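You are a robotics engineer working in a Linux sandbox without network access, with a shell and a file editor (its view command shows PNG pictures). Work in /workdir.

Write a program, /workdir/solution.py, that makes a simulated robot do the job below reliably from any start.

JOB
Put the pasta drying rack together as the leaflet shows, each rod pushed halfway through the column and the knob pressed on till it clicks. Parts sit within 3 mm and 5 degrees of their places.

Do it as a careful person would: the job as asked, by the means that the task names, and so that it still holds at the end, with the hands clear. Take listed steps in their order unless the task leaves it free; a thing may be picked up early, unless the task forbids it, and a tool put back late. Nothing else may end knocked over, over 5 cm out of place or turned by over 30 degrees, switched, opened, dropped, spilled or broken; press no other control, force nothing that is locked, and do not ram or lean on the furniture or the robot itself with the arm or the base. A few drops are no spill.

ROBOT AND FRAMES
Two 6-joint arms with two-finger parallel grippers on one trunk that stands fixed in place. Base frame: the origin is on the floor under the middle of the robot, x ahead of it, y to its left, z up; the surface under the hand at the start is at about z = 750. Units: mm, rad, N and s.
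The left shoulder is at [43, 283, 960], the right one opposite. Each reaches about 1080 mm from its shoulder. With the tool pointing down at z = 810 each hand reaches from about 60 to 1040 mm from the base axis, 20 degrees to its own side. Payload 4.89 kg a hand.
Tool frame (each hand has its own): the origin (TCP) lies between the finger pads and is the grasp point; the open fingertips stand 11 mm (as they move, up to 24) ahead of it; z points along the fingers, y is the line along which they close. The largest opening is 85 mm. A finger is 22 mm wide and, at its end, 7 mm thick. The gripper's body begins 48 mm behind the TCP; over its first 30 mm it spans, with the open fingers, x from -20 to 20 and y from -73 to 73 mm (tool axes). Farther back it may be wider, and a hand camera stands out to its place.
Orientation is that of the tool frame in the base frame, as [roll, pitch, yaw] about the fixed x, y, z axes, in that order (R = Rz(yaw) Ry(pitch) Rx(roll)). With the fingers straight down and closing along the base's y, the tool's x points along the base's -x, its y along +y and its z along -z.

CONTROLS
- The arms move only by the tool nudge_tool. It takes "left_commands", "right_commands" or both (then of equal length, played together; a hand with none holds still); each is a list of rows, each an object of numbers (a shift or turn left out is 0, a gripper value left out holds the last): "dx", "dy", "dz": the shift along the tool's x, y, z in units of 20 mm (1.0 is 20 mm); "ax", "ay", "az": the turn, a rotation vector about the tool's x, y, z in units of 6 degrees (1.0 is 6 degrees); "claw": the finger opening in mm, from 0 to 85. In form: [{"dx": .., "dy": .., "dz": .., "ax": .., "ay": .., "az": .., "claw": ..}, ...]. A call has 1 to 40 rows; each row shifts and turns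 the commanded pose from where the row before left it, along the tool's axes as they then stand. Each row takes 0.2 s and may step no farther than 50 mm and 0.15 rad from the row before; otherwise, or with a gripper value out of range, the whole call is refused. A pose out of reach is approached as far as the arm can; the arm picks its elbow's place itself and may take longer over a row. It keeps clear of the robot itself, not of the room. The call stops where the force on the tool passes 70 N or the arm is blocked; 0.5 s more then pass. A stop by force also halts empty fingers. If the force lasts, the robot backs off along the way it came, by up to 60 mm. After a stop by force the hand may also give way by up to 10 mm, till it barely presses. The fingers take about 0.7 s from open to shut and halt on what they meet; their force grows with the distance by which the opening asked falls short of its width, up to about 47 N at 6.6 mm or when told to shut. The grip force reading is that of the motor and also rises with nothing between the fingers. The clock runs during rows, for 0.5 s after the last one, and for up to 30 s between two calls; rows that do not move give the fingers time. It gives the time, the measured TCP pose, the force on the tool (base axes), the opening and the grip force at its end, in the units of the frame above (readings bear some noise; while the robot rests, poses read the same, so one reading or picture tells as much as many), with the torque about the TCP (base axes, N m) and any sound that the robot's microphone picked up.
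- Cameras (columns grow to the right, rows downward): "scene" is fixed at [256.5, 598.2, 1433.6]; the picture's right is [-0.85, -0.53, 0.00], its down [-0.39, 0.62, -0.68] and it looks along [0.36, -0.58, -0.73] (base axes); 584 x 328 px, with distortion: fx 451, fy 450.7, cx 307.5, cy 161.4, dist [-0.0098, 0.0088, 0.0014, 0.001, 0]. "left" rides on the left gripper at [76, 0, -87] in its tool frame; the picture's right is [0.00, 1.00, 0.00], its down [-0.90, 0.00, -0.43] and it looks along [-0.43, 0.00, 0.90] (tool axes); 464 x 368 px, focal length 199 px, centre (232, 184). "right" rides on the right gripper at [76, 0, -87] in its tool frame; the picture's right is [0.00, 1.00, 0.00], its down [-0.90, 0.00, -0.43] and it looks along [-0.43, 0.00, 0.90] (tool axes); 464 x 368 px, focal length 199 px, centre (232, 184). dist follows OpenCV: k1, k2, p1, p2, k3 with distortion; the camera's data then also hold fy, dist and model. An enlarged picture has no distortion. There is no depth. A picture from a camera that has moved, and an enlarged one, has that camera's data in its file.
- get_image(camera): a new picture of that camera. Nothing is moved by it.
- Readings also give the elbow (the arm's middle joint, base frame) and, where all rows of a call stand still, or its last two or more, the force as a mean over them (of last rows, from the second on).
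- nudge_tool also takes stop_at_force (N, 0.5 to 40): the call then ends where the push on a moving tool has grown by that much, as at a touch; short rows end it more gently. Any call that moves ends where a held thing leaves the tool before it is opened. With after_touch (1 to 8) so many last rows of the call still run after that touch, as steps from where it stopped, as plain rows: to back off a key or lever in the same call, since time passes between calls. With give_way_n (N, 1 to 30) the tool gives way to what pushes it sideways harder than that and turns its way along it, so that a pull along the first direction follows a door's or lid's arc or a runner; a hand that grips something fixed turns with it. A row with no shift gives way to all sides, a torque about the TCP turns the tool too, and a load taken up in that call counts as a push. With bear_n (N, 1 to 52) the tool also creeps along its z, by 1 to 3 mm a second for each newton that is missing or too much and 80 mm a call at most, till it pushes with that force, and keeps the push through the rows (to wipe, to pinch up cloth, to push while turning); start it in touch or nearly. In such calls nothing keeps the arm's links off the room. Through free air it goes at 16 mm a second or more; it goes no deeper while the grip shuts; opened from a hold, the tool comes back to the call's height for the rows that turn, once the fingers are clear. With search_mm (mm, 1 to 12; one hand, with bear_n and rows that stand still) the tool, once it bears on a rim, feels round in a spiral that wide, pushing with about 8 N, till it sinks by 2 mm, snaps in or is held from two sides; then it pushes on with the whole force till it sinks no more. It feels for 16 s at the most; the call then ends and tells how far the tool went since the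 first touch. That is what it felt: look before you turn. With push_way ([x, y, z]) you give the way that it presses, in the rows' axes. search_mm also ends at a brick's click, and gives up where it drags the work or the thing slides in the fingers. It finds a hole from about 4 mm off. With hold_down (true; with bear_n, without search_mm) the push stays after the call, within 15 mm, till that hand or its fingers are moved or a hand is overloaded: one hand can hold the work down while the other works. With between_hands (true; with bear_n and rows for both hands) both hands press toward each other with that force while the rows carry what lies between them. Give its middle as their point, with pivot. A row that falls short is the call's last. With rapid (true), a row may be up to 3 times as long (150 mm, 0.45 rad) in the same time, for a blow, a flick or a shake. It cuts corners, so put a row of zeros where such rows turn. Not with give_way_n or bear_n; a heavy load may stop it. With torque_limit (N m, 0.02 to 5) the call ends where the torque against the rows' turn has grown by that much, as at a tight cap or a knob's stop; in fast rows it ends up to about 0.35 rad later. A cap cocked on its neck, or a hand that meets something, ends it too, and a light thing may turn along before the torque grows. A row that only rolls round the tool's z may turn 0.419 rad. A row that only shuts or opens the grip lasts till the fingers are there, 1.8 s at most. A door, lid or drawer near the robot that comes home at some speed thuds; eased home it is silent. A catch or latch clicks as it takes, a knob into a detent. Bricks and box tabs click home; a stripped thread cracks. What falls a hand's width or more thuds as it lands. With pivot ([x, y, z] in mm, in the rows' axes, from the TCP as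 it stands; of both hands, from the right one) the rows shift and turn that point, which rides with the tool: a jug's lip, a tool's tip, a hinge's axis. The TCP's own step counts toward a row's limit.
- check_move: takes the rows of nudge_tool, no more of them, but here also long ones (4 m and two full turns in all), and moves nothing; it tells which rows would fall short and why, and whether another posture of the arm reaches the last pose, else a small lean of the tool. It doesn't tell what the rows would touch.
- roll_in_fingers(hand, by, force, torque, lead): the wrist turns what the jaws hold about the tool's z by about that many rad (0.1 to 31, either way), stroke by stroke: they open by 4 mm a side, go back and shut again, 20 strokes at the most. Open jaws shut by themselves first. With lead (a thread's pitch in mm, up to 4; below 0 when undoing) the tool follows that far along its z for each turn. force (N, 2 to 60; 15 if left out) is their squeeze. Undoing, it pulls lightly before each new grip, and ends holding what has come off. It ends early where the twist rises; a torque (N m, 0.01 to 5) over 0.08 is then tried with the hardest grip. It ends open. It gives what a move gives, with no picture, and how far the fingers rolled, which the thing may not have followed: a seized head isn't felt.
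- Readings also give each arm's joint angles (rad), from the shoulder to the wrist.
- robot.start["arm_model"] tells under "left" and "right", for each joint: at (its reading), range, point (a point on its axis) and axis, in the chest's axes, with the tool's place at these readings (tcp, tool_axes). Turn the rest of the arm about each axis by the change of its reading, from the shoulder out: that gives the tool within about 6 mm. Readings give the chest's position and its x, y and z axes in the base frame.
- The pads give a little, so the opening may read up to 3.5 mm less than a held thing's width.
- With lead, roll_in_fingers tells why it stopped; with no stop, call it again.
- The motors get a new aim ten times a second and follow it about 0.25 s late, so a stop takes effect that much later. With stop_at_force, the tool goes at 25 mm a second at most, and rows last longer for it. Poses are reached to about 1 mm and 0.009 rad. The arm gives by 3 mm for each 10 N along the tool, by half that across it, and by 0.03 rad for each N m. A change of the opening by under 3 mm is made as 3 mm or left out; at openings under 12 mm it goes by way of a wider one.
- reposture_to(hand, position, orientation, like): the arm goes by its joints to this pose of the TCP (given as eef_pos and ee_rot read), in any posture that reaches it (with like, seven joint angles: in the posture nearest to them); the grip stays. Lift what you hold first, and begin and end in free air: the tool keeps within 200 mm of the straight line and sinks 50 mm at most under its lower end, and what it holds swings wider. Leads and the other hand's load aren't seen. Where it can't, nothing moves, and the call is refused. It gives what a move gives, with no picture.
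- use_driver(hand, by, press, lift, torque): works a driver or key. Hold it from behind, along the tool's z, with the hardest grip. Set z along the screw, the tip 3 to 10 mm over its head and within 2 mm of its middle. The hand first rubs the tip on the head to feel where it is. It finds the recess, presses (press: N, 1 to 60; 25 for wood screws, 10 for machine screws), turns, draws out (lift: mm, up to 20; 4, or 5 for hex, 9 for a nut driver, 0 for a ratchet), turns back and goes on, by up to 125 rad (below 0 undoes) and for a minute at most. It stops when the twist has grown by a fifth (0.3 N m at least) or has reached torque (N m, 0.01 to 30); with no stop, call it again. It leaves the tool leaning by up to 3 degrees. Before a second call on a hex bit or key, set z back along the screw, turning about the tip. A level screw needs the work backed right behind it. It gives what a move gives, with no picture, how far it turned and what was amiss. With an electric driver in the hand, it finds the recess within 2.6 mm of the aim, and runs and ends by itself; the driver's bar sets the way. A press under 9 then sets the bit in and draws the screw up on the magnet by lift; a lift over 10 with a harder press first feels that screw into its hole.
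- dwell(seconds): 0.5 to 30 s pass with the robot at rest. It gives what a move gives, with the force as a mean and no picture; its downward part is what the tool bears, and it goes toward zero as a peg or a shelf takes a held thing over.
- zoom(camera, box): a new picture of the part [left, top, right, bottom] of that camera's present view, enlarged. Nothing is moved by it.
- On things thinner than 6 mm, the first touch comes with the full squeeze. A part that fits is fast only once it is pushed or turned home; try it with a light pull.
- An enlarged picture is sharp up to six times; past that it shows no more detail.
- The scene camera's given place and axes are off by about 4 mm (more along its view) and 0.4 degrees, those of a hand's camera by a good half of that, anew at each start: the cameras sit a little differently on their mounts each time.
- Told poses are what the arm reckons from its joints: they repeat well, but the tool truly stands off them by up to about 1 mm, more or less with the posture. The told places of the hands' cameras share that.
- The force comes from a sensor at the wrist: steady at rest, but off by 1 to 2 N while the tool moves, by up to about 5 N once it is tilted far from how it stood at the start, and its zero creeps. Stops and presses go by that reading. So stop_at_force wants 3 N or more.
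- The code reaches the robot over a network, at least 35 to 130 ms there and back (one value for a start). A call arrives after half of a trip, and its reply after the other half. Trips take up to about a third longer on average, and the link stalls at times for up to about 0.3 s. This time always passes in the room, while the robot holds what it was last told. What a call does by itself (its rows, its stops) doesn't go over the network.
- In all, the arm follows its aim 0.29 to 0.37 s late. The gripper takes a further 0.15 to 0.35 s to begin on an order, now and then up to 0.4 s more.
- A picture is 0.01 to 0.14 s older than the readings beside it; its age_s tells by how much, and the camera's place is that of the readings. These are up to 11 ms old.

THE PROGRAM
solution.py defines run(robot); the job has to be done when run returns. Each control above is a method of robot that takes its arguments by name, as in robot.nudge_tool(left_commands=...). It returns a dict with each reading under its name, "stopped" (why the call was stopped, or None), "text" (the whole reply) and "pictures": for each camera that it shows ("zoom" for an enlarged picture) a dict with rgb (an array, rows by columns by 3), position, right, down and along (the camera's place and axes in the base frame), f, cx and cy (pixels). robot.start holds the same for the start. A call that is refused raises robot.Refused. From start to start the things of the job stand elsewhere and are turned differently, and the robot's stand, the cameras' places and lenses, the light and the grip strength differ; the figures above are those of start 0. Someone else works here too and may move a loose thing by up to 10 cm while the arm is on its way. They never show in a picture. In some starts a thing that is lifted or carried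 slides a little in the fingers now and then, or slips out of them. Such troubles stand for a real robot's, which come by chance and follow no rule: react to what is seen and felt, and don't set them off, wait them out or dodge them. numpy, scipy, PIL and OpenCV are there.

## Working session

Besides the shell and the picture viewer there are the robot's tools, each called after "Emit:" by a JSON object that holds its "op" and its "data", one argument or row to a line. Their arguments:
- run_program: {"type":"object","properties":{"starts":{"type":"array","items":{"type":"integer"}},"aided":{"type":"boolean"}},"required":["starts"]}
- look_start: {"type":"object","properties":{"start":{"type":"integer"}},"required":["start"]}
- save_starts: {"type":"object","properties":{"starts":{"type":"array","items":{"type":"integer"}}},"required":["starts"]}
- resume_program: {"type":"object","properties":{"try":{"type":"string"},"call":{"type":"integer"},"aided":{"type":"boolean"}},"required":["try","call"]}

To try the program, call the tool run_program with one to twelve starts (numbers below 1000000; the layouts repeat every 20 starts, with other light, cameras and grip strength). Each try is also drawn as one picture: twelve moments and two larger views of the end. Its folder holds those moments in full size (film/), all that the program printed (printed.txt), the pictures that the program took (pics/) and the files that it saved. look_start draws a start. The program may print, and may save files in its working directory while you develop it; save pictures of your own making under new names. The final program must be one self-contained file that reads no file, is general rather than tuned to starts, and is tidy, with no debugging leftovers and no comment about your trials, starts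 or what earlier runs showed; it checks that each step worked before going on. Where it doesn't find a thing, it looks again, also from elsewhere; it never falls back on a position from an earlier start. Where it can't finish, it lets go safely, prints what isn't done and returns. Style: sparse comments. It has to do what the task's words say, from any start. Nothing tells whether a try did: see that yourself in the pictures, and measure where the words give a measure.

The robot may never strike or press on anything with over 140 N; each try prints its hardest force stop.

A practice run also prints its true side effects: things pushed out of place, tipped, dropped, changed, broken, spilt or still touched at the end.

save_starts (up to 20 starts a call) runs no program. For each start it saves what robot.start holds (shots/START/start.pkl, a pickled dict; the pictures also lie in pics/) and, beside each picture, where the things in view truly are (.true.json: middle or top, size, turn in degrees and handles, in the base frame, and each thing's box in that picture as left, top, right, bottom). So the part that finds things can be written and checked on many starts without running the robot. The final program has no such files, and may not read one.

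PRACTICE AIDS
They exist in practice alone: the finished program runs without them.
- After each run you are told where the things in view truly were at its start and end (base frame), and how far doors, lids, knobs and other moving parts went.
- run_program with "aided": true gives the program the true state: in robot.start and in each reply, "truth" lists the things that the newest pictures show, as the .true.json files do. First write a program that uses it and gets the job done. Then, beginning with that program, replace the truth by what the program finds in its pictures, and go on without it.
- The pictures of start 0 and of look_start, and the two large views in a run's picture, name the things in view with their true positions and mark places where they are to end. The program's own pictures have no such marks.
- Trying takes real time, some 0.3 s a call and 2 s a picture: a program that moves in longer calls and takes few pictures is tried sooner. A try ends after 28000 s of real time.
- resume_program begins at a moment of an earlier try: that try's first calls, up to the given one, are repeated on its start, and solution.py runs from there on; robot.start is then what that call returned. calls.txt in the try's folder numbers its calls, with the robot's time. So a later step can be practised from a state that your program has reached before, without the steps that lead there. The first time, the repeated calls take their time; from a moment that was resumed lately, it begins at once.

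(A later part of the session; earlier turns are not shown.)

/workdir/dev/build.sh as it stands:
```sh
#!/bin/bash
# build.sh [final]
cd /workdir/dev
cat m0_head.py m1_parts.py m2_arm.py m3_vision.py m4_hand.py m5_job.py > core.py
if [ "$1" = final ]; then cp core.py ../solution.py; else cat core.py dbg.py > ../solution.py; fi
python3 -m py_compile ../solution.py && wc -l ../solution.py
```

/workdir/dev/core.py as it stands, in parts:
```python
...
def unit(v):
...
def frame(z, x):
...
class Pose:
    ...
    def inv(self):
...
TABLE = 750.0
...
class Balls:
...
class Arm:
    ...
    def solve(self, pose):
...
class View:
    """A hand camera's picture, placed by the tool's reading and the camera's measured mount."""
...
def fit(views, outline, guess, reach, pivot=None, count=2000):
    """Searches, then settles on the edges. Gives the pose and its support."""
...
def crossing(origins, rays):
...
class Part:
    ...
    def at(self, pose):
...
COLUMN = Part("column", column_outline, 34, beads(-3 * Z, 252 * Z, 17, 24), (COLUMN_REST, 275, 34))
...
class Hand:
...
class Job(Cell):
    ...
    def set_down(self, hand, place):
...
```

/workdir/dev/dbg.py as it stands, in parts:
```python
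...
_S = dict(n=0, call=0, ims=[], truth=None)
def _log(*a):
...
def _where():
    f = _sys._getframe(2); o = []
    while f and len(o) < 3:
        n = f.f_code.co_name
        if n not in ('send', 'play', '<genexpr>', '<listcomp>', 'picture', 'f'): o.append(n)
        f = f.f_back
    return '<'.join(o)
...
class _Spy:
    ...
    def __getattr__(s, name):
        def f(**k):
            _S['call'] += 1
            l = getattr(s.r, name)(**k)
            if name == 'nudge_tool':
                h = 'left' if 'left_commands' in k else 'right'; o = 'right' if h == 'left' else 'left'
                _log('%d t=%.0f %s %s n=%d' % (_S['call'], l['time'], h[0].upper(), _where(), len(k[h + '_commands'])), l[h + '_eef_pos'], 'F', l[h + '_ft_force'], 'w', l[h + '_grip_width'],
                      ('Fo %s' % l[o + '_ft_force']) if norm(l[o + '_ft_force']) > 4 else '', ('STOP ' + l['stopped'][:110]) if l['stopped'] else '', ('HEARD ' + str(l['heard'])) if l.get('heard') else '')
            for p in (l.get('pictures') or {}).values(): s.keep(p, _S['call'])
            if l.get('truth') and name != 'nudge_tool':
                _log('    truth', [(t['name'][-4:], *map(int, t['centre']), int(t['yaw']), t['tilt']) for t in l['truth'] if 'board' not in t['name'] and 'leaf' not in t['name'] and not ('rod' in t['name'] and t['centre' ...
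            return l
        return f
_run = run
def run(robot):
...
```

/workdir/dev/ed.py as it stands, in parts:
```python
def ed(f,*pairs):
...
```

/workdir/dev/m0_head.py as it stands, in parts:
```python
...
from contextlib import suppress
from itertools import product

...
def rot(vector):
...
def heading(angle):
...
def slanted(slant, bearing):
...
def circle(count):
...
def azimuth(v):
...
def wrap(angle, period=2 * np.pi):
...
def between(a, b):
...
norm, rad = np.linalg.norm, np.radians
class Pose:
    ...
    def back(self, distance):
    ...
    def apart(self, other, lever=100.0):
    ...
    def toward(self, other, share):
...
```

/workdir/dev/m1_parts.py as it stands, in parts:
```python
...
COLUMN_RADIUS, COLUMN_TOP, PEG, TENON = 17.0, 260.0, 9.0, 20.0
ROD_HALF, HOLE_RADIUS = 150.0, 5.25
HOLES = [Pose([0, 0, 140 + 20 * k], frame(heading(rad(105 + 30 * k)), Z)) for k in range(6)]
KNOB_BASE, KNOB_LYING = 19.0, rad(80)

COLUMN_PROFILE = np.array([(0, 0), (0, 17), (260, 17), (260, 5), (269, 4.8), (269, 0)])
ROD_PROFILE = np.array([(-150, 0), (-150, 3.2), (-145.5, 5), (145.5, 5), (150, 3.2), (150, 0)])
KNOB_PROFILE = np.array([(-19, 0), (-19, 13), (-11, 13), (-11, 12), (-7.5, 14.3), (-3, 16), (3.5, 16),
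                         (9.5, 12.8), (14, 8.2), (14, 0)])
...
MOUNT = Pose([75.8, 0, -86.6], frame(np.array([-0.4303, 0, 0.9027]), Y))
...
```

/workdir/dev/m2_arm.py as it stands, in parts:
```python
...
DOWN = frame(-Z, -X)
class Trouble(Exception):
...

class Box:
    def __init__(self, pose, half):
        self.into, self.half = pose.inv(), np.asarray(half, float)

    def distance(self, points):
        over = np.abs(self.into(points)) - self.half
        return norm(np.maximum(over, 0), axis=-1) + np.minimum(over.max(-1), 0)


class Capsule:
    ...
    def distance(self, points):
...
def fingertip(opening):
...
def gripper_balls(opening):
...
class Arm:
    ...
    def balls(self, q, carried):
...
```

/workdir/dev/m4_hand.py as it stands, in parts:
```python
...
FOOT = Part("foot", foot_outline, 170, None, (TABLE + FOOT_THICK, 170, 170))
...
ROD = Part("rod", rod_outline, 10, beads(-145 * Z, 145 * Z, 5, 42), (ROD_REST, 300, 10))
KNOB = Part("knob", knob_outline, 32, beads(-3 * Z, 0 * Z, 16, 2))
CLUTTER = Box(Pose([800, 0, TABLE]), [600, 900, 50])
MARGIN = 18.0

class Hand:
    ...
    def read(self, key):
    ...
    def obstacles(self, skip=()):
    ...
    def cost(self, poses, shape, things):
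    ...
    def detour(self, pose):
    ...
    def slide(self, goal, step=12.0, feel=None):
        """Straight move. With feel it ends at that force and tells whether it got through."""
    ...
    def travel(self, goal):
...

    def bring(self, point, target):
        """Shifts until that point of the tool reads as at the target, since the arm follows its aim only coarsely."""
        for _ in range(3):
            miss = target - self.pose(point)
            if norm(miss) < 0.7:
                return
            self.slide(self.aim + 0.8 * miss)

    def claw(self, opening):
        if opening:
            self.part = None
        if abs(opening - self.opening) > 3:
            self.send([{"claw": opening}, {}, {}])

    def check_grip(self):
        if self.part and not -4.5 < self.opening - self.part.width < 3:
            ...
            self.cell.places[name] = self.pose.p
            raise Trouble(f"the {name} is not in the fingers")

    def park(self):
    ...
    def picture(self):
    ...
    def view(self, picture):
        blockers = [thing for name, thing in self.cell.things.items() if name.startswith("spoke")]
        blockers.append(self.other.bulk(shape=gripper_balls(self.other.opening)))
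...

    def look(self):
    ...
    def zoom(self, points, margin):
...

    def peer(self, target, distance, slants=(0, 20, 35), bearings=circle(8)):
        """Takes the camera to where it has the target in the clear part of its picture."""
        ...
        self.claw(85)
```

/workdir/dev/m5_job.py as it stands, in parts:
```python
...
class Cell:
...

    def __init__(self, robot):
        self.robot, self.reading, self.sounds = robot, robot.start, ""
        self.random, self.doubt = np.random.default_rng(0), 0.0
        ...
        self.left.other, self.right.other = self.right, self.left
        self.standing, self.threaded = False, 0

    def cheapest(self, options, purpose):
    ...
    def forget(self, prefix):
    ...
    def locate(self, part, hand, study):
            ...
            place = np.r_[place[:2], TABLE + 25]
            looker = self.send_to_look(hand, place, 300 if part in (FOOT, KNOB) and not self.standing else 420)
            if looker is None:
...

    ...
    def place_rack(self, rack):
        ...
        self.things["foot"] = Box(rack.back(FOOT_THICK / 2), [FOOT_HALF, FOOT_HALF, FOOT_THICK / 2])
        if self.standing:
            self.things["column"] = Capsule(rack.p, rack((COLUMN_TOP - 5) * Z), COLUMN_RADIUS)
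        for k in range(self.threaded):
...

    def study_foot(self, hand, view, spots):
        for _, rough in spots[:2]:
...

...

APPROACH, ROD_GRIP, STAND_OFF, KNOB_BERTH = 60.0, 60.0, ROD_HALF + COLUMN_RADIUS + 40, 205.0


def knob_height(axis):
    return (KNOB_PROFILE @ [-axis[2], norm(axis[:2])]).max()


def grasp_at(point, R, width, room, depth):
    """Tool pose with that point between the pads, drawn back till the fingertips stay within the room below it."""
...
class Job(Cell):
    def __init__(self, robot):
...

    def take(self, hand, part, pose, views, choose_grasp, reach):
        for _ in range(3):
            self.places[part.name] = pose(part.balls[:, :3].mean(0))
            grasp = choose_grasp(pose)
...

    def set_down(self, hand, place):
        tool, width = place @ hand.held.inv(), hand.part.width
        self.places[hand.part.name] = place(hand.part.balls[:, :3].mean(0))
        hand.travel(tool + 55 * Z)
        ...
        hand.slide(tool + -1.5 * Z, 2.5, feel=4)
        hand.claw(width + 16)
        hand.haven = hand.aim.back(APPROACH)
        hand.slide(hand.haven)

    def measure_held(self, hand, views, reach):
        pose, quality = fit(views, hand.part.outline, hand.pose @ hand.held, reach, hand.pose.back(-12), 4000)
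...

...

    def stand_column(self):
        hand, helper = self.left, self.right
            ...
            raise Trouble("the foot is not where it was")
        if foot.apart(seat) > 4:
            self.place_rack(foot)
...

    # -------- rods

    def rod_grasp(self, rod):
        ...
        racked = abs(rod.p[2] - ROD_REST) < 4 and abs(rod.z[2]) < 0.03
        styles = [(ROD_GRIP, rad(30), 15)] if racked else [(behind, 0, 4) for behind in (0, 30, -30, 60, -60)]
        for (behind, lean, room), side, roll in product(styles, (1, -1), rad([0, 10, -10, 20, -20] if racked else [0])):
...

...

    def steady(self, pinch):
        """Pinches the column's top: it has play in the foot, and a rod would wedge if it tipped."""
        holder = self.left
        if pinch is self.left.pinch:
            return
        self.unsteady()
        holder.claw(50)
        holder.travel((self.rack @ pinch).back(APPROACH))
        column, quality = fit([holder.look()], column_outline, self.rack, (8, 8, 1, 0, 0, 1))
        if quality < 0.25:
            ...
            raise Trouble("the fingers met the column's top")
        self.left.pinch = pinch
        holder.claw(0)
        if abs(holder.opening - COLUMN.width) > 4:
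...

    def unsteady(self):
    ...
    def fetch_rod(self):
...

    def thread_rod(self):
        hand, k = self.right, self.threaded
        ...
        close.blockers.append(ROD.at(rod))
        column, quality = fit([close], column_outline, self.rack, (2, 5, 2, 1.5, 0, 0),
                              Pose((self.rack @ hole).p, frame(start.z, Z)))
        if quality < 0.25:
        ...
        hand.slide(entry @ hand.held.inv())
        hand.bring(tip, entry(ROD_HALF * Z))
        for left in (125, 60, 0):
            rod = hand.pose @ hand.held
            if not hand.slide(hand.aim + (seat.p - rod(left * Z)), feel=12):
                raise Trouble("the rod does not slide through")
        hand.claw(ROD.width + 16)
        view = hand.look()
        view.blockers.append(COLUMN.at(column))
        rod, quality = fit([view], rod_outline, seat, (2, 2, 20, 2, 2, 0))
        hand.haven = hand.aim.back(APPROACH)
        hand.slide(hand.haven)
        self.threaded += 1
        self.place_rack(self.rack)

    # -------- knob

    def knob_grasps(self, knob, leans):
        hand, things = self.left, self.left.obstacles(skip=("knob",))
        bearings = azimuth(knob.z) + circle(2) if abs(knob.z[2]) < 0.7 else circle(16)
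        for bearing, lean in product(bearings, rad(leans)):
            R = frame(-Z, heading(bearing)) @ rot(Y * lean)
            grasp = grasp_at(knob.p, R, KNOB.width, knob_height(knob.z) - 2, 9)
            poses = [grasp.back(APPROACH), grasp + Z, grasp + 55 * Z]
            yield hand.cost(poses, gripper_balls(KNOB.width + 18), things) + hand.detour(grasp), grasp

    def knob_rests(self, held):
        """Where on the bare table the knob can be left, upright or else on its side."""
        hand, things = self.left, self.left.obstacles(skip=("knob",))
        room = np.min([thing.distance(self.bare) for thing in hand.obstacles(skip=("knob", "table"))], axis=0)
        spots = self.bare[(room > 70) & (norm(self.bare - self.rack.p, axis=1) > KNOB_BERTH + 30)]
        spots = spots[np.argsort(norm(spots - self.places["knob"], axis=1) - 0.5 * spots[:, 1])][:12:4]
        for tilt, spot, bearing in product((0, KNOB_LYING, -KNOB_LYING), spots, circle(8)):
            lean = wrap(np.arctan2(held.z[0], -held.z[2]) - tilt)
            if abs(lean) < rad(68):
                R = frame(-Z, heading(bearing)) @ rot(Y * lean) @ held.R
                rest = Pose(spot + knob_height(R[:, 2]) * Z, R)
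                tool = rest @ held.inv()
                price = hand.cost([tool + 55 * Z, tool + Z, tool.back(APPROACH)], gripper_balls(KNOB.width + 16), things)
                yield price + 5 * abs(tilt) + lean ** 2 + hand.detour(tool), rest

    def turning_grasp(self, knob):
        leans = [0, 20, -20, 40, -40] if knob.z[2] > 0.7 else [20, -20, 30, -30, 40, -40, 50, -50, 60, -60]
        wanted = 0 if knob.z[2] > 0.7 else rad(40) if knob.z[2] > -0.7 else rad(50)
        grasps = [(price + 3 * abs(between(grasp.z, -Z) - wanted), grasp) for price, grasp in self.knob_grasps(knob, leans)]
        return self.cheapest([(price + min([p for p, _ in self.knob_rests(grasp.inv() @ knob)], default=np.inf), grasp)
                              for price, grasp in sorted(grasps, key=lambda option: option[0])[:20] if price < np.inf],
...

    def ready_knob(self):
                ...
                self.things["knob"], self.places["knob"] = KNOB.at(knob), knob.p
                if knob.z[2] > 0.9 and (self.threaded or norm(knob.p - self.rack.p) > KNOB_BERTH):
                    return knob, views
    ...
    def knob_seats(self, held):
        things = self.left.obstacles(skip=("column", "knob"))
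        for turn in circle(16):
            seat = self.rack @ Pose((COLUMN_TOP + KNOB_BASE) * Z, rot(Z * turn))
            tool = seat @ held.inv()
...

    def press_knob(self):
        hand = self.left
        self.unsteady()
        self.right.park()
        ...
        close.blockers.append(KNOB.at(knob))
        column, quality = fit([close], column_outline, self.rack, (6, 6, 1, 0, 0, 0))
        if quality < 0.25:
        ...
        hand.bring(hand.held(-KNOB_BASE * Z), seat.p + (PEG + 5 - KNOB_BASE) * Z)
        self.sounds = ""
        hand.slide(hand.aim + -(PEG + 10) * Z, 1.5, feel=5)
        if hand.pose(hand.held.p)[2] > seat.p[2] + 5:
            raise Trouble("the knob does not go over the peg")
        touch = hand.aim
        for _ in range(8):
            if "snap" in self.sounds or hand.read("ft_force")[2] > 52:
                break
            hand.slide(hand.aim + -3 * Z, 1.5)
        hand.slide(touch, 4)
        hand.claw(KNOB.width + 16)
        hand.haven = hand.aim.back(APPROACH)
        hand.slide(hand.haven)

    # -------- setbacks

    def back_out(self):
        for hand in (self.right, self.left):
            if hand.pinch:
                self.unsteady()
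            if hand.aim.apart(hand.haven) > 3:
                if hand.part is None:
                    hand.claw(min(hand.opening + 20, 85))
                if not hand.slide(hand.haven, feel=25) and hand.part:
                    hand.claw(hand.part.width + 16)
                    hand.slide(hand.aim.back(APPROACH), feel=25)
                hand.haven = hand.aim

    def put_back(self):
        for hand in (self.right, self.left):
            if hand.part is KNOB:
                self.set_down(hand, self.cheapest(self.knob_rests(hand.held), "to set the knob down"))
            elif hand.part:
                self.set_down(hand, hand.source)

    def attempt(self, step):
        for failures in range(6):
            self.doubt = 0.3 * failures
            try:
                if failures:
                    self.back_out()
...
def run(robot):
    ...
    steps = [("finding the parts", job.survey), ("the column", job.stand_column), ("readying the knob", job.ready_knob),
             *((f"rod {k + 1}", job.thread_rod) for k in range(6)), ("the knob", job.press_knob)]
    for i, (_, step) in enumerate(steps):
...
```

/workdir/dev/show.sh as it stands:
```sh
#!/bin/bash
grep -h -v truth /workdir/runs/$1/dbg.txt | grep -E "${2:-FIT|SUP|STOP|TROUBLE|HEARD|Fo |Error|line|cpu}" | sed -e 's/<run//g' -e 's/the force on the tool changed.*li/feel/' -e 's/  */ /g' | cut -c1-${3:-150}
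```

View /workdir/pics/m.png

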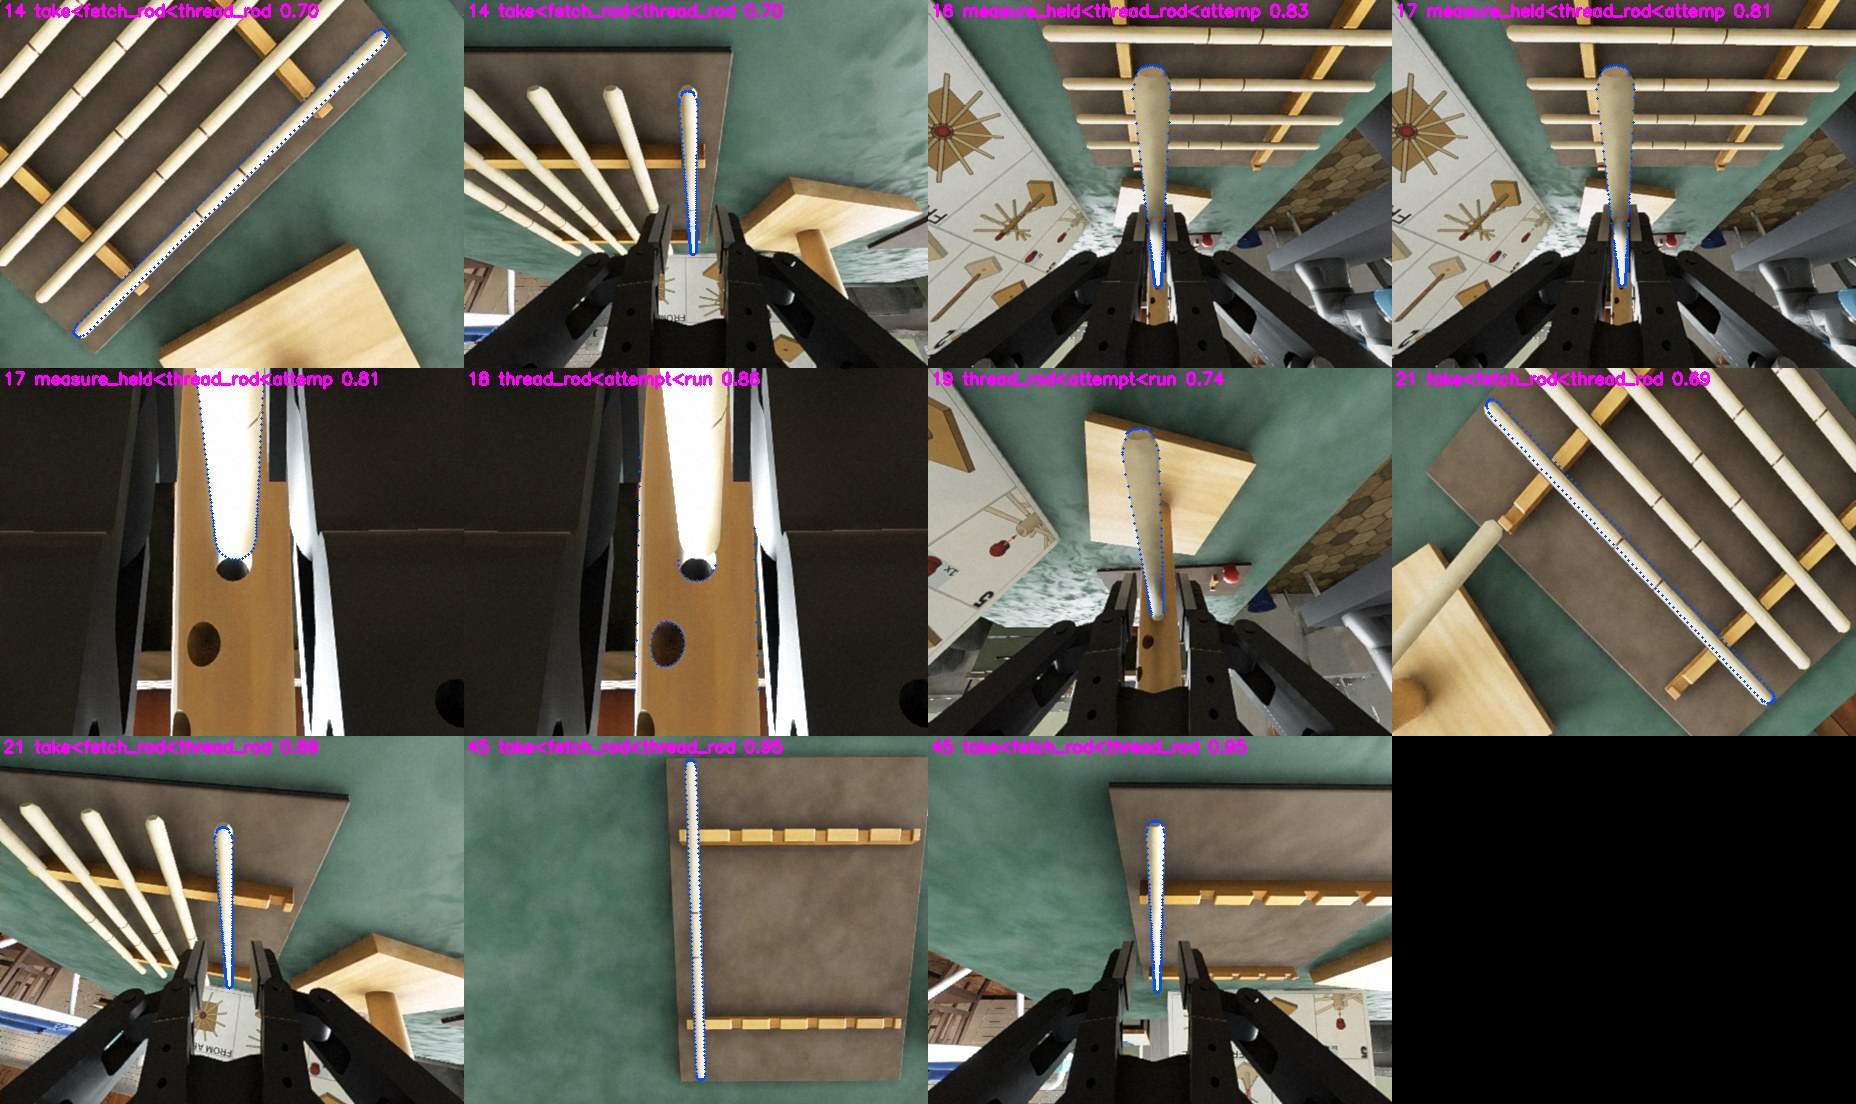

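```bash
cd /workdir/dev && cat > rp.py <<'E'
from mock import *
import glob,re,ast
def load(run):
    return pickle.load(open(sorted(glob.glob('/workdir/runs/'+run))[0]+'/log.pkl','rb'))
def views_of(L,f):
    o=[]
    for v in f['views']:
        p=L['pics'][v['id']];pic=dict(rgb=cv2.imdecode(p['png'],1),f=p['f'],cx=p['cx'],cy=p['cy'])
        T=Pose(*v['tool']);o.append(View(pic,T,T.inv()@Pose(*v['camera']),v['opening'],[Balls(c,r) for c,r in v['blockers']]))
    return o
def truth_before(run,n):
    t=None
    for l in open(sorted(glob.glob('/workdir/runs/'+run))[0]+'/dbg.txt'):
        if l.strip().startswith('truth'): t=ast.literal_eval(l.strip()[6:])
        if l.strip().startswith('FIT %d '%n): return t
E
cat > o3.py <<'E'
from rp import *
for run in ['012_start0','012_start7','012_start10','012_start18','013_start0','013_start16']:
    L=load(run)
    f=[f for f in L['fits'] if f['where'].startswith('measure_held<stand')][0];g=L['fits'][f['n']]
    views=views_of(L,f);col=Pose(*f['got']);seat=Pose(*g['guess']);t={x[0]:x for x in truth_before(run,f['n'])}
    A=[];b=[];qs=[]
    for v in views:
        side=unit(np.cross(Z,seat.p-v.camera.p))
        c,q1=fit([v],column_outline,col,(3,0,3,0,1,0),Pose(col.p,frame(Z,side)),300)
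        v.blockers.append(COLUMN.at(c))
        ft,q2=fit([v],foot_outline,seat,(6,6,0,0,0,3))
        A.append(side[:2]);b.append(side@(ft.p-c(-20*Z)));qs+=[q1,q2]
    print(run,'true',np.array(t['foot'][1:3])-t['lumn'][1:3],'tilt',t['lumn'][5],'| top',(seat.p-col(124.5*Z))[:2],'joint',(g['got'][0]-col(124.5*Z))[:2],'new',np.linalg.solve(A,b)+(col(-20*Z)-col(124.5*Z))[:2],np.round(qs,2),np.linalg.det(A).round(2))
E
python3 o3.py
```

```text
012_start0 true [0 1] tilt 0 | top [-0.32  0.  ] joint [0.78 1.62] new [ 0.61 -1.24] [0.73 1.   0.47 1.  ] -0.7
012_start7 true [-2 -1] tilt 0 | top [-0.8 -0.4] joint [-2.1   0.21] new [-3.18 -1.87] [0.52 0.98 0.62 1.  ] 0.71
012_start10 true [-3  1] tilt 2 | top [-4.44  0.61] joint [-3.    1.66] new [-2.08  0.25] [0.78 1.   0.82 0.74] -1.0
012_start18 true [-3  0] tilt 0 | top [-2.6  -1.02] joint [-2.31 -0.18] new [-3.7  -1.53] [0.69 1.   0.77 0.96] -0.71
013_start0 true [1 0] tilt 0 | top [ 1.63 -0.62] joint [2.29 1.4 ] new [2.05 0.45] [0.64 1.   0.31 1.  ] -0.71
013_start16 true [0 2] tilt 0 | top [-0.69  0.43] joint [0.45 2.93] new [0.35 2.18] [0.85 1.   0.71 1.  ] -0.71
```

```bash
cd /workdir/dev && cp m5_job.py m5_old.txt && python3 - <<'E'
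from ed import ed
ed('m4_hand.py',
'''    def check_grip(self):''','''    def release(self, part):
        self.claw(part.width + 18)
        self.haven = self.aim.back(APPROACH)
        self.slide(self.haven)

    def check_grip(self):''',
'MARGIN = 18.0','MARGIN, APPROACH = 18.0, 60.0',
'name.startswith("spoke")','name.startswith("fitted")',
('    def peer(self',None),'''    def peer(self, points, distance, slants=(0, 20, 35), bearings=circle(8), elsewhere=False):
        """Takes the camera to where it has the points in the clear part of its picture."""
        things, shape, options = self.obstacles() + [CLUTTER], gripper_balls(85), []
        screens = self.obstacles(skip=("table", "foot", "board", "fitted"))
        points = np.atleast_2d(points)
        for slant in rad(slants):
            for bearing in bearings if slant else [0]:
                way = slanted(slant, bearing)
                eye = points.mean(0) + distance * way
                sights = np.linspace(points, eye, 40)[5:]
                hidden = np.min([thing.distance(sights) for thing in screens], axis=(0, 1)) < 20
                price = abs(slant - rad(slants[0])) + hidden.sum() + 2 * (elsewhere and norm(eye - self.pose(MOUNT.p)) < 120)
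                for spin in circle(8):
                    R = frame(-way, heading(spin)) @ rot(Y * rad(10))
                    pose = Pose(eye - R @ MOUNT.p, R)
                    options.append((price + self.detour(pose) + self.cost([pose], shape, things), pose))
        self.travel(self.cell.cheapest(options, "to look from"))
        self.claw(85)
''')
ed('m5_job.py',
'        self.standing, self.threaded = False, 0\n','        self.fitted = {}\n',
'300 if part in (FOOT, KNOB) and not self.standing else 420','300 if part in (FOOT, KNOB) and not self.fitted else 420',
('        if self.standing:\n            self.things["column"]','    def study_foot'),'''        self.forget("fitted")
        for name, (part, pose) in self.fitted.items():
            self.things[f"fitted {name}"] = part.at(rack @ pose)

    def note_fitted(self, name, part=None, pose=None):
        """Keeps track of what sits in the rack, in the rack's frame; without a part, of what does not after all."""
        self.fitted.pop(name, None)
        if part:
            self.fitted[name] = part, pose
        self.place_rack(self.rack)

    def fit_fitted(self, name, view, guess, reach, pivot=None):
        part, own = self.fitted[name][0], self.things[f"fitted {name}"]
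        view = copy(view)
        view.blockers = [thing for thing in view.blockers if thing is not own]
        return fit([view], part.outline, guess, reach, pivot)

    def inspect(self, name, points, bearings, judge):
        """Looks at a fitted part from the side, and again from elsewhere where judge makes nothing of it."""
        for again, slants in enumerate(((55, 45, 35), (35, 45, 25), (45, 60, 30))):
            self.right.peer(points, 330, slants, bearings, again > 0)
            found = judge(self.right)
            if found is not None:
                return found
        self.places[self.fitted[name][0].name] = self.rack.p
        self.note_fitted(name)
        raise Trouble(f"the {name} is not in its place")

''',
'            if self.standing:\n                return min','            if self.fitted:\n                return min',
'APPROACH, ROD_GRIP, STAND_OFF, KNOB_BERTH = 60.0, 60.0,','ROD_GRIP, STAND_OFF, KNOB_BERTH = 60.0,',
('    def __init__(self, robot):\n        super()','    def take('),'',
'''        tool, width = place @ hand.held.inv(), hand.part.width
        self.places[hand.part.name] = place(hand.part.balls[:, :3].mean(0))''','''        tool, part = place @ hand.held.inv(), hand.part
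        self.places[part.name] = place(part.balls[:, :3].mean(0))''',
'''        hand.claw(width + 16)
        hand.haven = hand.aim.back(APPROACH)
        hand.slide(hand.haven)
''','''        hand.release(part)
''',
'    def stand_column(self):','    def insert_column(self):',
('        if foot.apart(seat) > 4:','    # -------- rods'),'''        seat = seat.toward(foot, 0.5 if foot.apart(seat) < 4.5 else 1)
        self.place_rack(seat)
        hand.slide((seat + (TENON + 5) * Z) @ hand.held.inv())
        with suppress(Lost):
            for shift in [0 * Z] + [2.5 * heading(bearing) for bearing in circle(6)]:
                hand.bring(hand.held(-TENON * Z), seat.p + 5 * Z + shift)
                above = hand.aim
                hand.slide(above + -(TENON + 18) * Z, 2.5, feel=self.firmness())
                if hand.pose(hand.held.p)[2] < seat.p[2] + 3:
                    break
                hand.slide(above)
            else:
                raise Trouble("the column does not go into the foot")
        self.note_fitted("column", COLUMN, Pose())
        hand.release(COLUMN)

    def stand_column(self):
        def seated(hand):
            view = hand.zoom([self.rack.p, self.rack(COLUMN_TOP * Z)], 30)
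            column, quality = self.fit_fitted("column", view, self.rack, (3, 3, 6, 2, 2, 2))
            return column if quality > 0.45 and abs(column.p[2] - self.rack.p[2]) < 3 else None

        if "column" not in self.fitted:
            self.insert_column()
        column = self.inspect("column", self.rack([20 * Z, 240 * Z]), circle(12), seated)
        self.place_rack(Pose(self.rack.p, frame(Z, column.x)))
        self.right.park()

''',
'''    def measure_held(''','''    def firmness(self):
        return min(13 + 20 * self.doubt, 40)

    def measure_held(''',
('        styles = [(ROD_GRIP','    def steady('),'''        for behind, side, roll in product((ROD_GRIP, ROD_GRIP + 20), (1, -1), rad([0, 10, -10, 20, -20] if racked else [0])):
            way = side * rod.z
            R = rot(way * roll) @ frame(way, Z) @ ROD_LEAN
            grasp = grasp_at(rod.p - behind * way, R, ROD.width, 15 if racked else 4, 12)
            poses = [grasp.back(APPROACH), grasp.back(0 if racked else 3), grasp + 55 * Z]
            price = behind / 50 + 2 * abs(roll) + hand.detour(grasp)
            options.append((price + hand.cost(poses, gripper_balls(ROD.width + 18), things), grasp))
        return self.cheapest(options, "to grasp the rod")

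    def with_pinch(self, pushes, k):
        """Picks one of the pushes, given as (price, choice, tool poses), and a pinch of the column that keeps clear of it."""
        holder = self.left
        pushes = [(price, choice, self.right.bulk(poses, gripper_balls(ROD.width + 18)))
                  for price, choice, poses in sorted(pushes, key=lambda push: push[0])[:14] if price < np.inf]
        things = holder.obstacles(skip=("arm", "fitted column", "fitted knob")) + [ROD.at(self.rack @ HOLES[k])]
        pinches, options = [holder.pinch] if holder.pinch else [], []
        for slant, bearing, side in product(rad([35, 20, 50]), circle(18), (1, -1)):
            R = frame(-slanted(slant, bearing), side * heading(bearing))
            pinches.append(Pose((COLUMN_TOP - 6) * Z - R @ [3 * side, 0, fingertip(COLUMN.width) - 5], R))
        for pinch in pinches:
            tool = self.rack @ pinch
            price = holder.cost([tool.back(APPROACH), tool], gripper_balls(50), things)
            if price < np.inf:
                price += 0.6 * (pinch is not holder.pinch) + 0.5 * (pinch.x[2] > 0) + abs(between(pinch.z, -Z) - rad(35))
                bulk = holder.bulk([tool], gripper_balls(COLUMN.width))
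                for push_price, choice, swept in pushes:
                    gap = (swept.distance(bulk.centres) - 1.3 * bulk.radii).min()
                    if gap > 5:
                        options.append((price + push_price + 2 * np.exp(-gap / 15), (choice, pinch)))
        choice, pinch = self.cheapest(options, "to push the rod in")
        if pinch is not holder.pinch:
            self.steady(pinch)
        return choice

''',
'''        if pinch is self.left.pinch:
            return
        self.unsteady()''','''        self.unsteady()''',
'fit([holder.look()], column_outline, self.rack, (8, 8, 1, 0, 0, 1))','self.fit_fitted("column", holder.look(), self.rack, (8, 8, 1, 0, 0, 1))',
'        self.left.pinch = pinch\n','        holder.pinch = pinch\n',
('    def thread_rod(self):','        for _ in range(3):\n            start'),'''    def rod_pushes(self, k):
        hand, things = self.right, self.right.obstacles(skip=("arm", "fitted column"))
        for flip, roll in product((0, np.pi), rad([0, 15, -15, 30, -30, 45, -45])):
            hole = HOLES[k] @ Pose(R=rot(X * flip) @ rot(Z * roll))
            poses = [(self.rack @ hole).back(d) @ hand.held.inv() for d in (STAND_OFF + 5, 140, 70, 0)]
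            leaving = [poses[-1], poses[-1].back(APPROACH)]
            price = hand.cost(poses, hand.shape(), things) + hand.cost(leaving, gripper_balls(ROD.width + 18), things)
            yield price + abs(roll), hole, poses + leaving[1:]

    def insert_rod(self, k):
        hand = self.right
        self.fetch_rod()
        hole = self.with_pinch(self.rod_pushes(k), k)
''',
'''        column, quality = fit([close], column_outline, self.rack, (2, 5, 2, 1.5, 0, 0),
                              Pose((self.rack @ hole).p, frame(start.z, Z)))''','''        pivot = Pose((self.rack @ hole).p, frame(start.z, Z))
        column, quality = self.fit_fitted("column", close, self.rack, (2, 5, 2, 1.5, 0, 0), pivot)''',
('        hand.bring(tip, entry(ROD_HALF * Z))','    # -------- knob'),'''        hand.bring(tip, entry(ROD_HALF * Z))
        with suppress(Lost):
            through = all(hand.slide(hand.aim + (seat.p - hand.pose(hand.held(ahead * Z))), feel=self.firmness())
                          for ahead in (125, 60, 0))
            if through:
                hand.bring(hand.held.p, seat.p, seat.z)
            elif hand.slide(hand.haven, feel=25):
                raise Trouble("the rod does not slide through")
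        offset = (self.rack @ HOLES[k]).inv()(hand.pose(hand.held.p))[2]
        self.note_fitted(f"rod {k + 1}", ROD, HOLES[k].back(-offset))
        hand.release(ROD)

    def rod_offset(self, view, k):
        """How far the rod's middle lies from the column's, along the hole; None where it is not seen there."""
        name = f"rod {k + 1}"
        column, quality = self.fit_fitted("column", view, self.rack, (5, 5, 2, 1.5, 1.5, 1))
        rod, rod_quality = self.fit_fitted(name, view, column @ self.fitted[name][1], (3, 3, 10, 2.5, 2.5, 0))
        hole = column @ HOLES[k]
        middle = crossing([view.camera.p, hole.p], [unit(rod.p - view.camera.p), hole.z])
        return (middle - hole.p) @ hole.z if min(quality, rod_quality) > 0.35 else None

    def centre_rod(self, k):
        name, hole = f"rod {k + 1}", self.rack @ HOLES[k]
        ends = np.outer([-1, 0, 1], ROD_HALF * Z)

        def measure(hand):
            rod, quality = self.fit_fitted(name, hand.look(), self.rack @ self.fitted[name][1], (3, 3, 120, 2, 2, 0), hole)
            if quality > 0.35:
                self.note_fitted(name, ROD, HOLES[k].back((hole.p - rod.p) @ hole.z))
            rod = self.rack @ self.fitted[name][1]
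            return self.rod_offset(hand.zoom([*rod(ends), self.rack(100 * Z), self.rack(COLUMN_TOP * Z)], 20), k)

        for tolerance in (1.5, 1.5, 1.8, 2.0, 2.3):
            offset = self.inspect(name, hole(ends), azimuth(hole.z) + rad([60, 90, 120, 240, 270, 300]), measure)
            self.note_fitted(name, ROD, HOLES[k].back(-offset))
            if abs(offset) < tolerance:
                return
            self.shift_rod(k, offset)
        raise Trouble(f"{name} does not stay halfway")

    def rod_shifts(self, k, offset):
        hand, things = self.right, self.right.obstacles(skip=("arm", f"fitted rod {k + 1}"))
        for along, lean, side, roll in product((120, 90, -90, -120), (0, 0.5), (1, -1), rad([0, 25, -25, 50, -50])):
            R = rot(Z * roll) @ frame(-np.cos(lean) * X - np.sign(along) * np.sin(lean) * Z, side * Z)
            grip = HOLES[k] @ Pose((along + offset) * Z, R).back(12)
            grasp = self.rack @ grip
            done = grasp + -offset * (self.rack @ HOLES[k]).z
            poses = [grasp.back(APPROACH), grasp, done, done.back(APPROACH)]
            if (along + offset) * np.sign(along) > 50:
                price = hand.cost(poses, gripper_balls(ROD.width + 18), things) + hand.detour(grasp)
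                yield price + abs(roll) - abs(along) / 200, grip, poses

    def shift_rod(self, k, offset):
        hand, name = self.right, f"rod {k + 1}"
        grip = self.with_pinch(self.rod_shifts(k, offset), k)
        grasp, planned = self.rack @ grip, self.rack @ self.fitted[name][1]
        hand.claw(ROD.width + 18)
        hand.travel(grasp.back(APPROACH))
        rod, quality = self.fit_fitted(name, hand.look(), planned, (2, 5, 4, 2, 1, 0))
        if quality > 0.3:
            grasp = rod @ planned.inv() @ grasp
        hand.slide(grasp.back(30))
        if not hand.slide(hand.aim + (grasp.p - hand.pose.p), feel=4):
            raise Trouble("the fingers met a rod")
        hand.claw(0)
        target = hand.pose.p - offset * planned.z
        if hand.slide(hand.aim + -offset * planned.z, feel=self.firmness() + 5):
            hand.bring(0 * Z, target, planned.z)
        self.note_fitted(name, ROD, HOLES[k].back((target - hand.pose.p) @ planned.z))
        hand.release(ROD)

    def thread_rod(self, k):
        if f"rod {k + 1}" not in self.fitted:
            self.insert_rod(k)
        self.centre_rod(k)

    def check_rods(self):
        tips = np.vstack([(self.rack @ hole)([ROD_HALF * Z, -ROD_HALF * Z]) for hole in HOLES])
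        self.right.peer(tips, 360, (35, 25, 45), circle(12))
        view = self.right.zoom(tips, 20)
        offsets = [self.rod_offset(view, k) if f"rod {k + 1}" in self.fitted else None for k in range(6)]
        for k, offset in enumerate(offsets):
            if offset is None or abs(offset) > 2.2:
                self.thread_rod(k)

''',
('        bearings = azimuth(knob.z) + circle(2)','    def knob_rests'),'''        for turn, lean, depth in product(circle(16), rad(leans), (9, 16)):
            R = frame(-Z, heading(azimuth(knob.z) + turn)) @ rot(Y * lean)
            grasp = grasp_at(knob.p, R, KNOB.width, knob_height(knob.z) - 2, depth)
            price = hand.cost([grasp.back(APPROACH), grasp + Z, grasp + 55 * Z], gripper_balls(KNOB.width + 18), things)
            yield price + hand.detour(grasp) + 4 * abs(grasp.y @ knob.z) + depth / 10, grasp

''',
'''        for tilt, spot, bearing in product((0, KNOB_LYING, -KNOB_LYING), spots, circle(8)):
            lean = wrap(np.arctan2(held.z[0], -held.z[2]) - tilt)
''','''        leans = wrap(np.arctan2(held.z[0], -held.z[2]) - np.array([0, KNOB_LYING, -KNOB_LYING, np.pi]))
        for lean, spot, bearing in product(leans, spots, circle(8)):
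''',
'price + 5 * abs(tilt) + lean ** 2','price + 5 * between(rest.z, Z) + lean ** 2',
'''        leans = [0, 20, -20, 40, -40] if knob.z[2] > 0.7 else [20, -20, 30, -30, 40, -40, 50, -50, 60, -60]
''','',
'''        grasps = [(price + 3 * abs(between(grasp.z, -Z) - wanted), grasp) for price, grasp in self.knob_grasps(knob, leans)]''',
'''        grasps = [(price + 3 * abs(between(grasp.z, -Z) - wanted), grasp)
                  for price, grasp in self.knob_grasps(knob, np.arange(-60, 61, 10))]''',
'(self.threaded or norm(knob.p - self.rack.p) > KNOB_BERTH)','norm(knob.p - self.rack.p) > KNOB_BERTH',
'skip=("column", "knob"))\n        for turn in circle(16):\n            seat = self.rack @ Pose((COLUMN_TOP + KNOB_BASE) * Z, rot(Z * turn))',
'skip=("fitted column", "knob"))\n        for turn in circle(16):\n            seat = self.rack @ Pose(KNOB_SEAT.p, rot(Z * turn))',
'    def press_knob(self):\n        hand = self.left\n','''    def press_home(self):
        hand, touch = self.left, self.left.aim
        for _ in range(8):
            if "snap" in self.sounds or hand.read("ft_force")[2] > 52:
                break
            hand.slide(hand.aim + -3 * Z, 1.5)
        hand.slide(touch, 4)

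    def mount_knob(self):
        hand = self.left
''',
'fit([close], column_outline, self.rack, (6, 6, 1, 0, 0, 0))','self.fit_fitted("column", close, self.rack, (6, 6, 1, 0, 0, 0))',
('        self.sounds = ""\n        hand.slide(hand.aim + -(PEG','    # -------- setbacks'),'''        self.sounds = ""
        with suppress(Lost):
            hand.slide(hand.aim + -(PEG + 10) * Z, 1.5, feel=5)
            if hand.pose(hand.held.p)[2] > seat.p[2] + 5:
                raise Trouble("the knob does not go over the peg")
            self.press_home()
        self.note_fitted("knob", KNOB, KNOB_SEAT)
        hand.release(KNOB)

    def push_knob(self):
        """Presses the loose knob down with the tips of the shut fingers."""
        hand = self.left
        held = Pose((fingertip(0) + KNOB_PROFILE[-1, 0]) * Z, DOWN)
        tool = self.cheapest(self.knob_seats(held), "to press the knob") @ held.inv()
        hand.claw(50)
        hand.travel(tool + 30 * Z)
        seat = self.rack @ KNOB_SEAT
        knob, quality = self.fit_fitted("knob", hand.zoom(seat.p, 30), seat, (8, 8, 1, 0, 0, 0))
        if quality < 0.4:
            raise Trouble("the knob is not where it was")
        hand.claw(0)
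        hand.slide(tool + (knob.p - seat.p + 8 * Z))
        hand.slide(hand.aim + -12 * Z, 1.5, feel=5)
        self.press_home()
        hand.slide(hand.haven)

    def fit_knob(self):
        def seated(hand):
            seat = self.rack @ KNOB_SEAT
            knob, quality = self.fit_fitted("knob", hand.zoom(seat.p, 40), seat, (8, 8, 3, 5, 5, 0))
            return knob if quality > 0.4 else None

        if "knob" not in self.fitted:
            self.mount_knob()
        self.left.park()
        self.inspect("knob", self.rack(KNOB_SEAT.p), circle(12), seated)
        if "snap" not in self.sounds:
            self.right.park()
            self.push_knob()
            self.left.park()
        if "snap" not in self.sounds:
            raise Trouble("the knob has not clicked")

''',
'''*((f"rod {k + 1}", job.thread_rod) for k in range(6)), ("the knob", job.press_knob)]''',
'''*((f"rod {k + 1}", partial(job.thread_rod, k)) for k in range(6)),
             ("the knob", job.fit_knob), ("the last check of the rods", job.check_rods)]''')
ed('m4_hand.py',
('    def bring(self','    def claw('),'''    def bring(self, point, target, along=None):
        """Shifts until that point of the tool reads as at the target, since the arm follows its aim only coarsely."""
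        for _ in range(3):
            miss = target - self.pose(point)
            if along is not None:
                miss = (miss @ along) * along
            if norm(miss) < 0.7:
                return
            self.slide(self.aim + 0.8 * miss)

''','raise Trouble(f"the {name} is not in the fingers")','raise Lost(f"the {name} is not in the fingers")')
ed('m2_arm.py','class Box:','''class Lost(Trouble):
    """A part has left the fingers."""


class Box:''')
ed('m0_head.py','from itertools','from copy import copy\nfrom functools import partial\nfrom itertools')
ed('m1_parts.py','KNOB_BASE, KNOB_LYING = 19.0, rad(80)\n','KNOB_BASE, KNOB_LYING = 19.0, rad(80)\nKNOB_SEAT = Pose((COLUMN_TOP + KNOB_BASE) * Z)\n')
ed('m5_job.py','\n\n\ndef knob_height','\nROD_LEAN = frame(slanted(rad(60), np.pi), -Z)\n\n\ndef knob_height')
E
grep -n "standing\|threaded\|spoke\|\"column\"" m*.py; python3 - <<'E'
s=open('/workdir/dev/dbg.py').read()
s=s.replace("'picture', 'f')","'picture', 'f', 'fit_fitted')")
s=s.replace("_run = run","""_ro = Job.rod_offset
def _rod_offset(self, view, k):
    o = _ro(self, view, k); t = _S['truth']; h = self.rack @ HOLES[k]; tr = ''
    if t:
        c = [x for x in t if x['name'] == 'rack column']; r = [x for x in t if x['name'] == 'drying rod' and abs(x['centre'][2] - h.p[2]) < 8]
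        if c and r: tr = 'true %.1f' % ((np.array(r[0]['centre']) - c[0]['centre']) @ h.z)
    _log('  OFFSET', k + 1, o if o is None else round(o, 1), tr, _where()); return o
Job.rod_offset = _rod_offset
_run = run""")
s=s.replace("                _log('    truth'","                _S['truth'] = l['truth']; _log('    truth'")
open('/workdir/dev/dbg.py','w').write(s)
E
sed -i 's/FIT|SUP|STOP/FIT|OFFSET|SUP|STOP/' show.sh; ./build.sh
```

```text
m4_hand.py:17:COLUMN = Part("column", column_outline, 34, beads(-3 * Z, 252 * Z, 17, 24), (COLUMN_REST, 275, 34))
m5_job.py:316:        self.note_fitted("column", COLUMN, Pose())
m5_job.py:322:            column, quality = self.fit_fitted("column", view, self.rack, (3, 3, 6, 2, 2, 2))
m5_job.py:325:        if "column" not in self.fitted:
m5_job.py:327:        column = self.inspect("column", self.rack([20 * Z, 240 * Z]), circle(12), seated)
m5_job.py:376:        column, quality = self.fit_fitted("column", holder.look(), self.rack, (8, 8, 1, 0, 0, 1))
m5_job.py:429:        column, quality = self.fit_fitted("column", close, self.rack, (2, 5, 2, 1.5, 0, 0), pivot)
m5_job.py:450:        column, quality = self.fit_fitted("column", view, self.rack, (5, 5, 2, 1.5, 1.5, 1))
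m5_job.py:600:        column, quality = self.fit_fitted("column", close, self.rack, (6, 6, 1, 0, 0, 0))
1652 ../solution.py
```

```bash
cd /workdir/dev && ./build.sh && python3 -m pyflakes core.py 2>&1 | head; cat > tA.py <<'E'


# test hooks: off-centre rods, a rod from the table, an unclicked knob
_T = dict(n=0, tabled=False)
_rel = Hand.release
def _release(self, part):
    if _sys._getframe(1).f_code.co_name == 'insert_rod':
        d = [0, -5, 0, -70, 0, 4][_T['n']]; _T['n'] += 1
        if d: self.slide(self.aim + d * (self.pose @ self.held).z)
    _rel(self, part)
Hand.release = _release
_fetch = Job.fetch_rod
def _fetch_rod(self):
    _fetch(self)
    if not _T['tabled']:
        _T['tabled'] = True; h = self.right
        self.set_down(h, Pose([h.source.p[0] + 20, -345, TABLE + 5], h.source.R))
        _fetch(self)
Job.fetch_rod = _fetch_rod
_ph = Job.press_home
def _press_home(self):
    if _sys._getframe(1).f_code.co_name != 'mount_knob': _ph(self)
Job.press_home = _press_home
E
cat tA.py >> ../solution.py; python3 - <<'E'
from PIL import Image
a=[Image.open(f'/workdir/shots/{s}/pics/000_right.png') for s in (1,4,6,13)]
W=Image.new('RGB',(464*4,368))
for i,x in enumerate(a): W.paste(x,(464*i,0))
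W.save('/workdir/pics/m.png')
E
```

```text
1652 ../solution.py
python3.13: No module named pyflakes
```

View /workdir/pics/m.png

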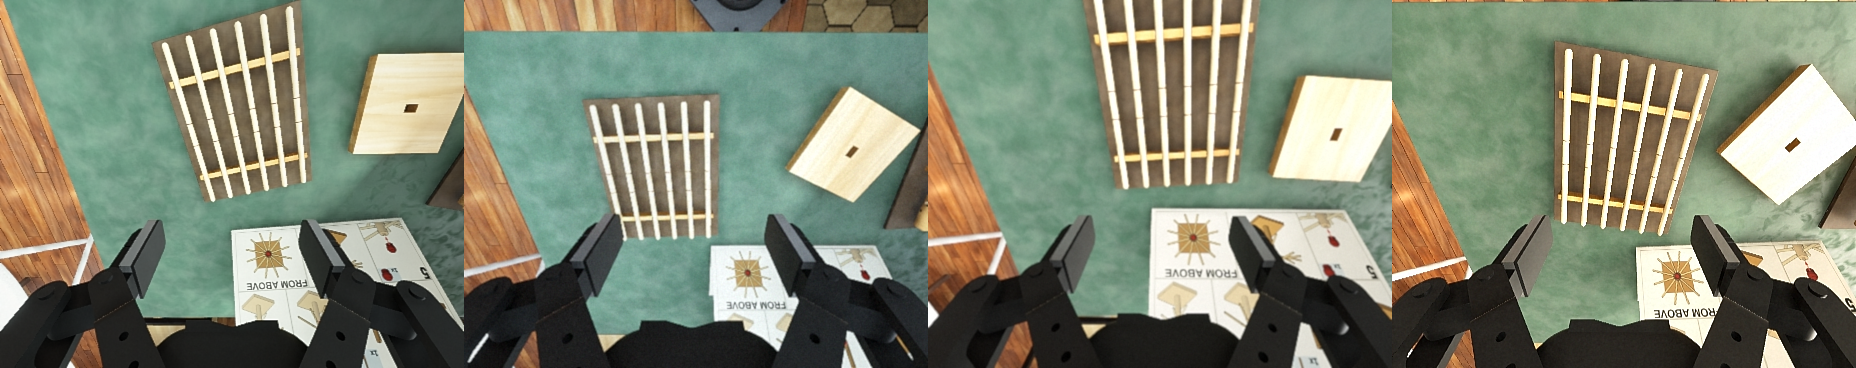

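```bash
cd /workdir/dev && sed -i 's/-345/-460/' tA.py && ./build.sh && cat tA.py >> ../solution.py
```

```text
1652 ../solution.py
```

Emit:
{"op": "run_program", "data": {
  "starts": [4],
  "aided": true
}}

```text
start 4: the program ran to its end; ended at 910 s after 465 calls; force stops 0; side effects: none; picture: runs/014_start4/film.png
truly, at the start (base frame, mm): pasta rack foot middle [564.0, 117.0, 762.0], turned 155.0 degrees; rack column middle [600.0, 322.0, 783.0], turned -85.0 degrees; drying rod middle [623.0, -161.0, 775.0], turned 2.0 degrees; drying rod middle [625.0, -201.0, 775.0], turned 2.0 degrees; drying rod middle [626.0, -241.0, 775.0], turned 2.0 degrees; drying rod middle [628.0, -281.0, 775.0], turned 2.0 degrees; drying rod middle [630.0, -321.0, 775.0], turned 2.0 degrees; drying rod middle [631.0, -361.0, 775.0], turned 2.0 degrees; rack knob middle [559.0, 389.0, 774.0], turned 153.0 degrees; column board middle [599.0, 339.0, 762.0], turned -85.0 degrees; rod board middle [627.0, -261.0, 763.0], turned -88.0 degrees; pasta rack leaflet middle [914.0, 66.0, 883.0], turned -90.0 degrees
truly, at the end (base frame, mm): pasta rack foot middle [565.0, 118.0, 762.0], turned 155.0 degrees; rack column middle [565.0, 119.0, 898.0], turned 156.0 degrees; drying rod middle [564.0, 117.0, 1013.0], turned 51.0 degrees; drying rod middle [565.0, 119.0, 933.0], turned 112.0 degrees; drying rod middle [565.0, 118.0, 953.0], turned 142.0 degrees; drying rod middle [565.0, 119.0, 973.0], turned -9.0 degrees; drying rod middle [564.0, 118.0, 913.0], turned 81.0 degrees; drying rod middle [564.0, 118.0, 993.0], turned 22.0 degrees; rack knob middle [565.0, 119.0, 1051.0], turned 148.0 degrees; column board middle [599.0, 339.0,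 762.0], turned -85.0 degrees; rod board middle [627.0, -261.0, 763.0], turned -88.0 degrees
```

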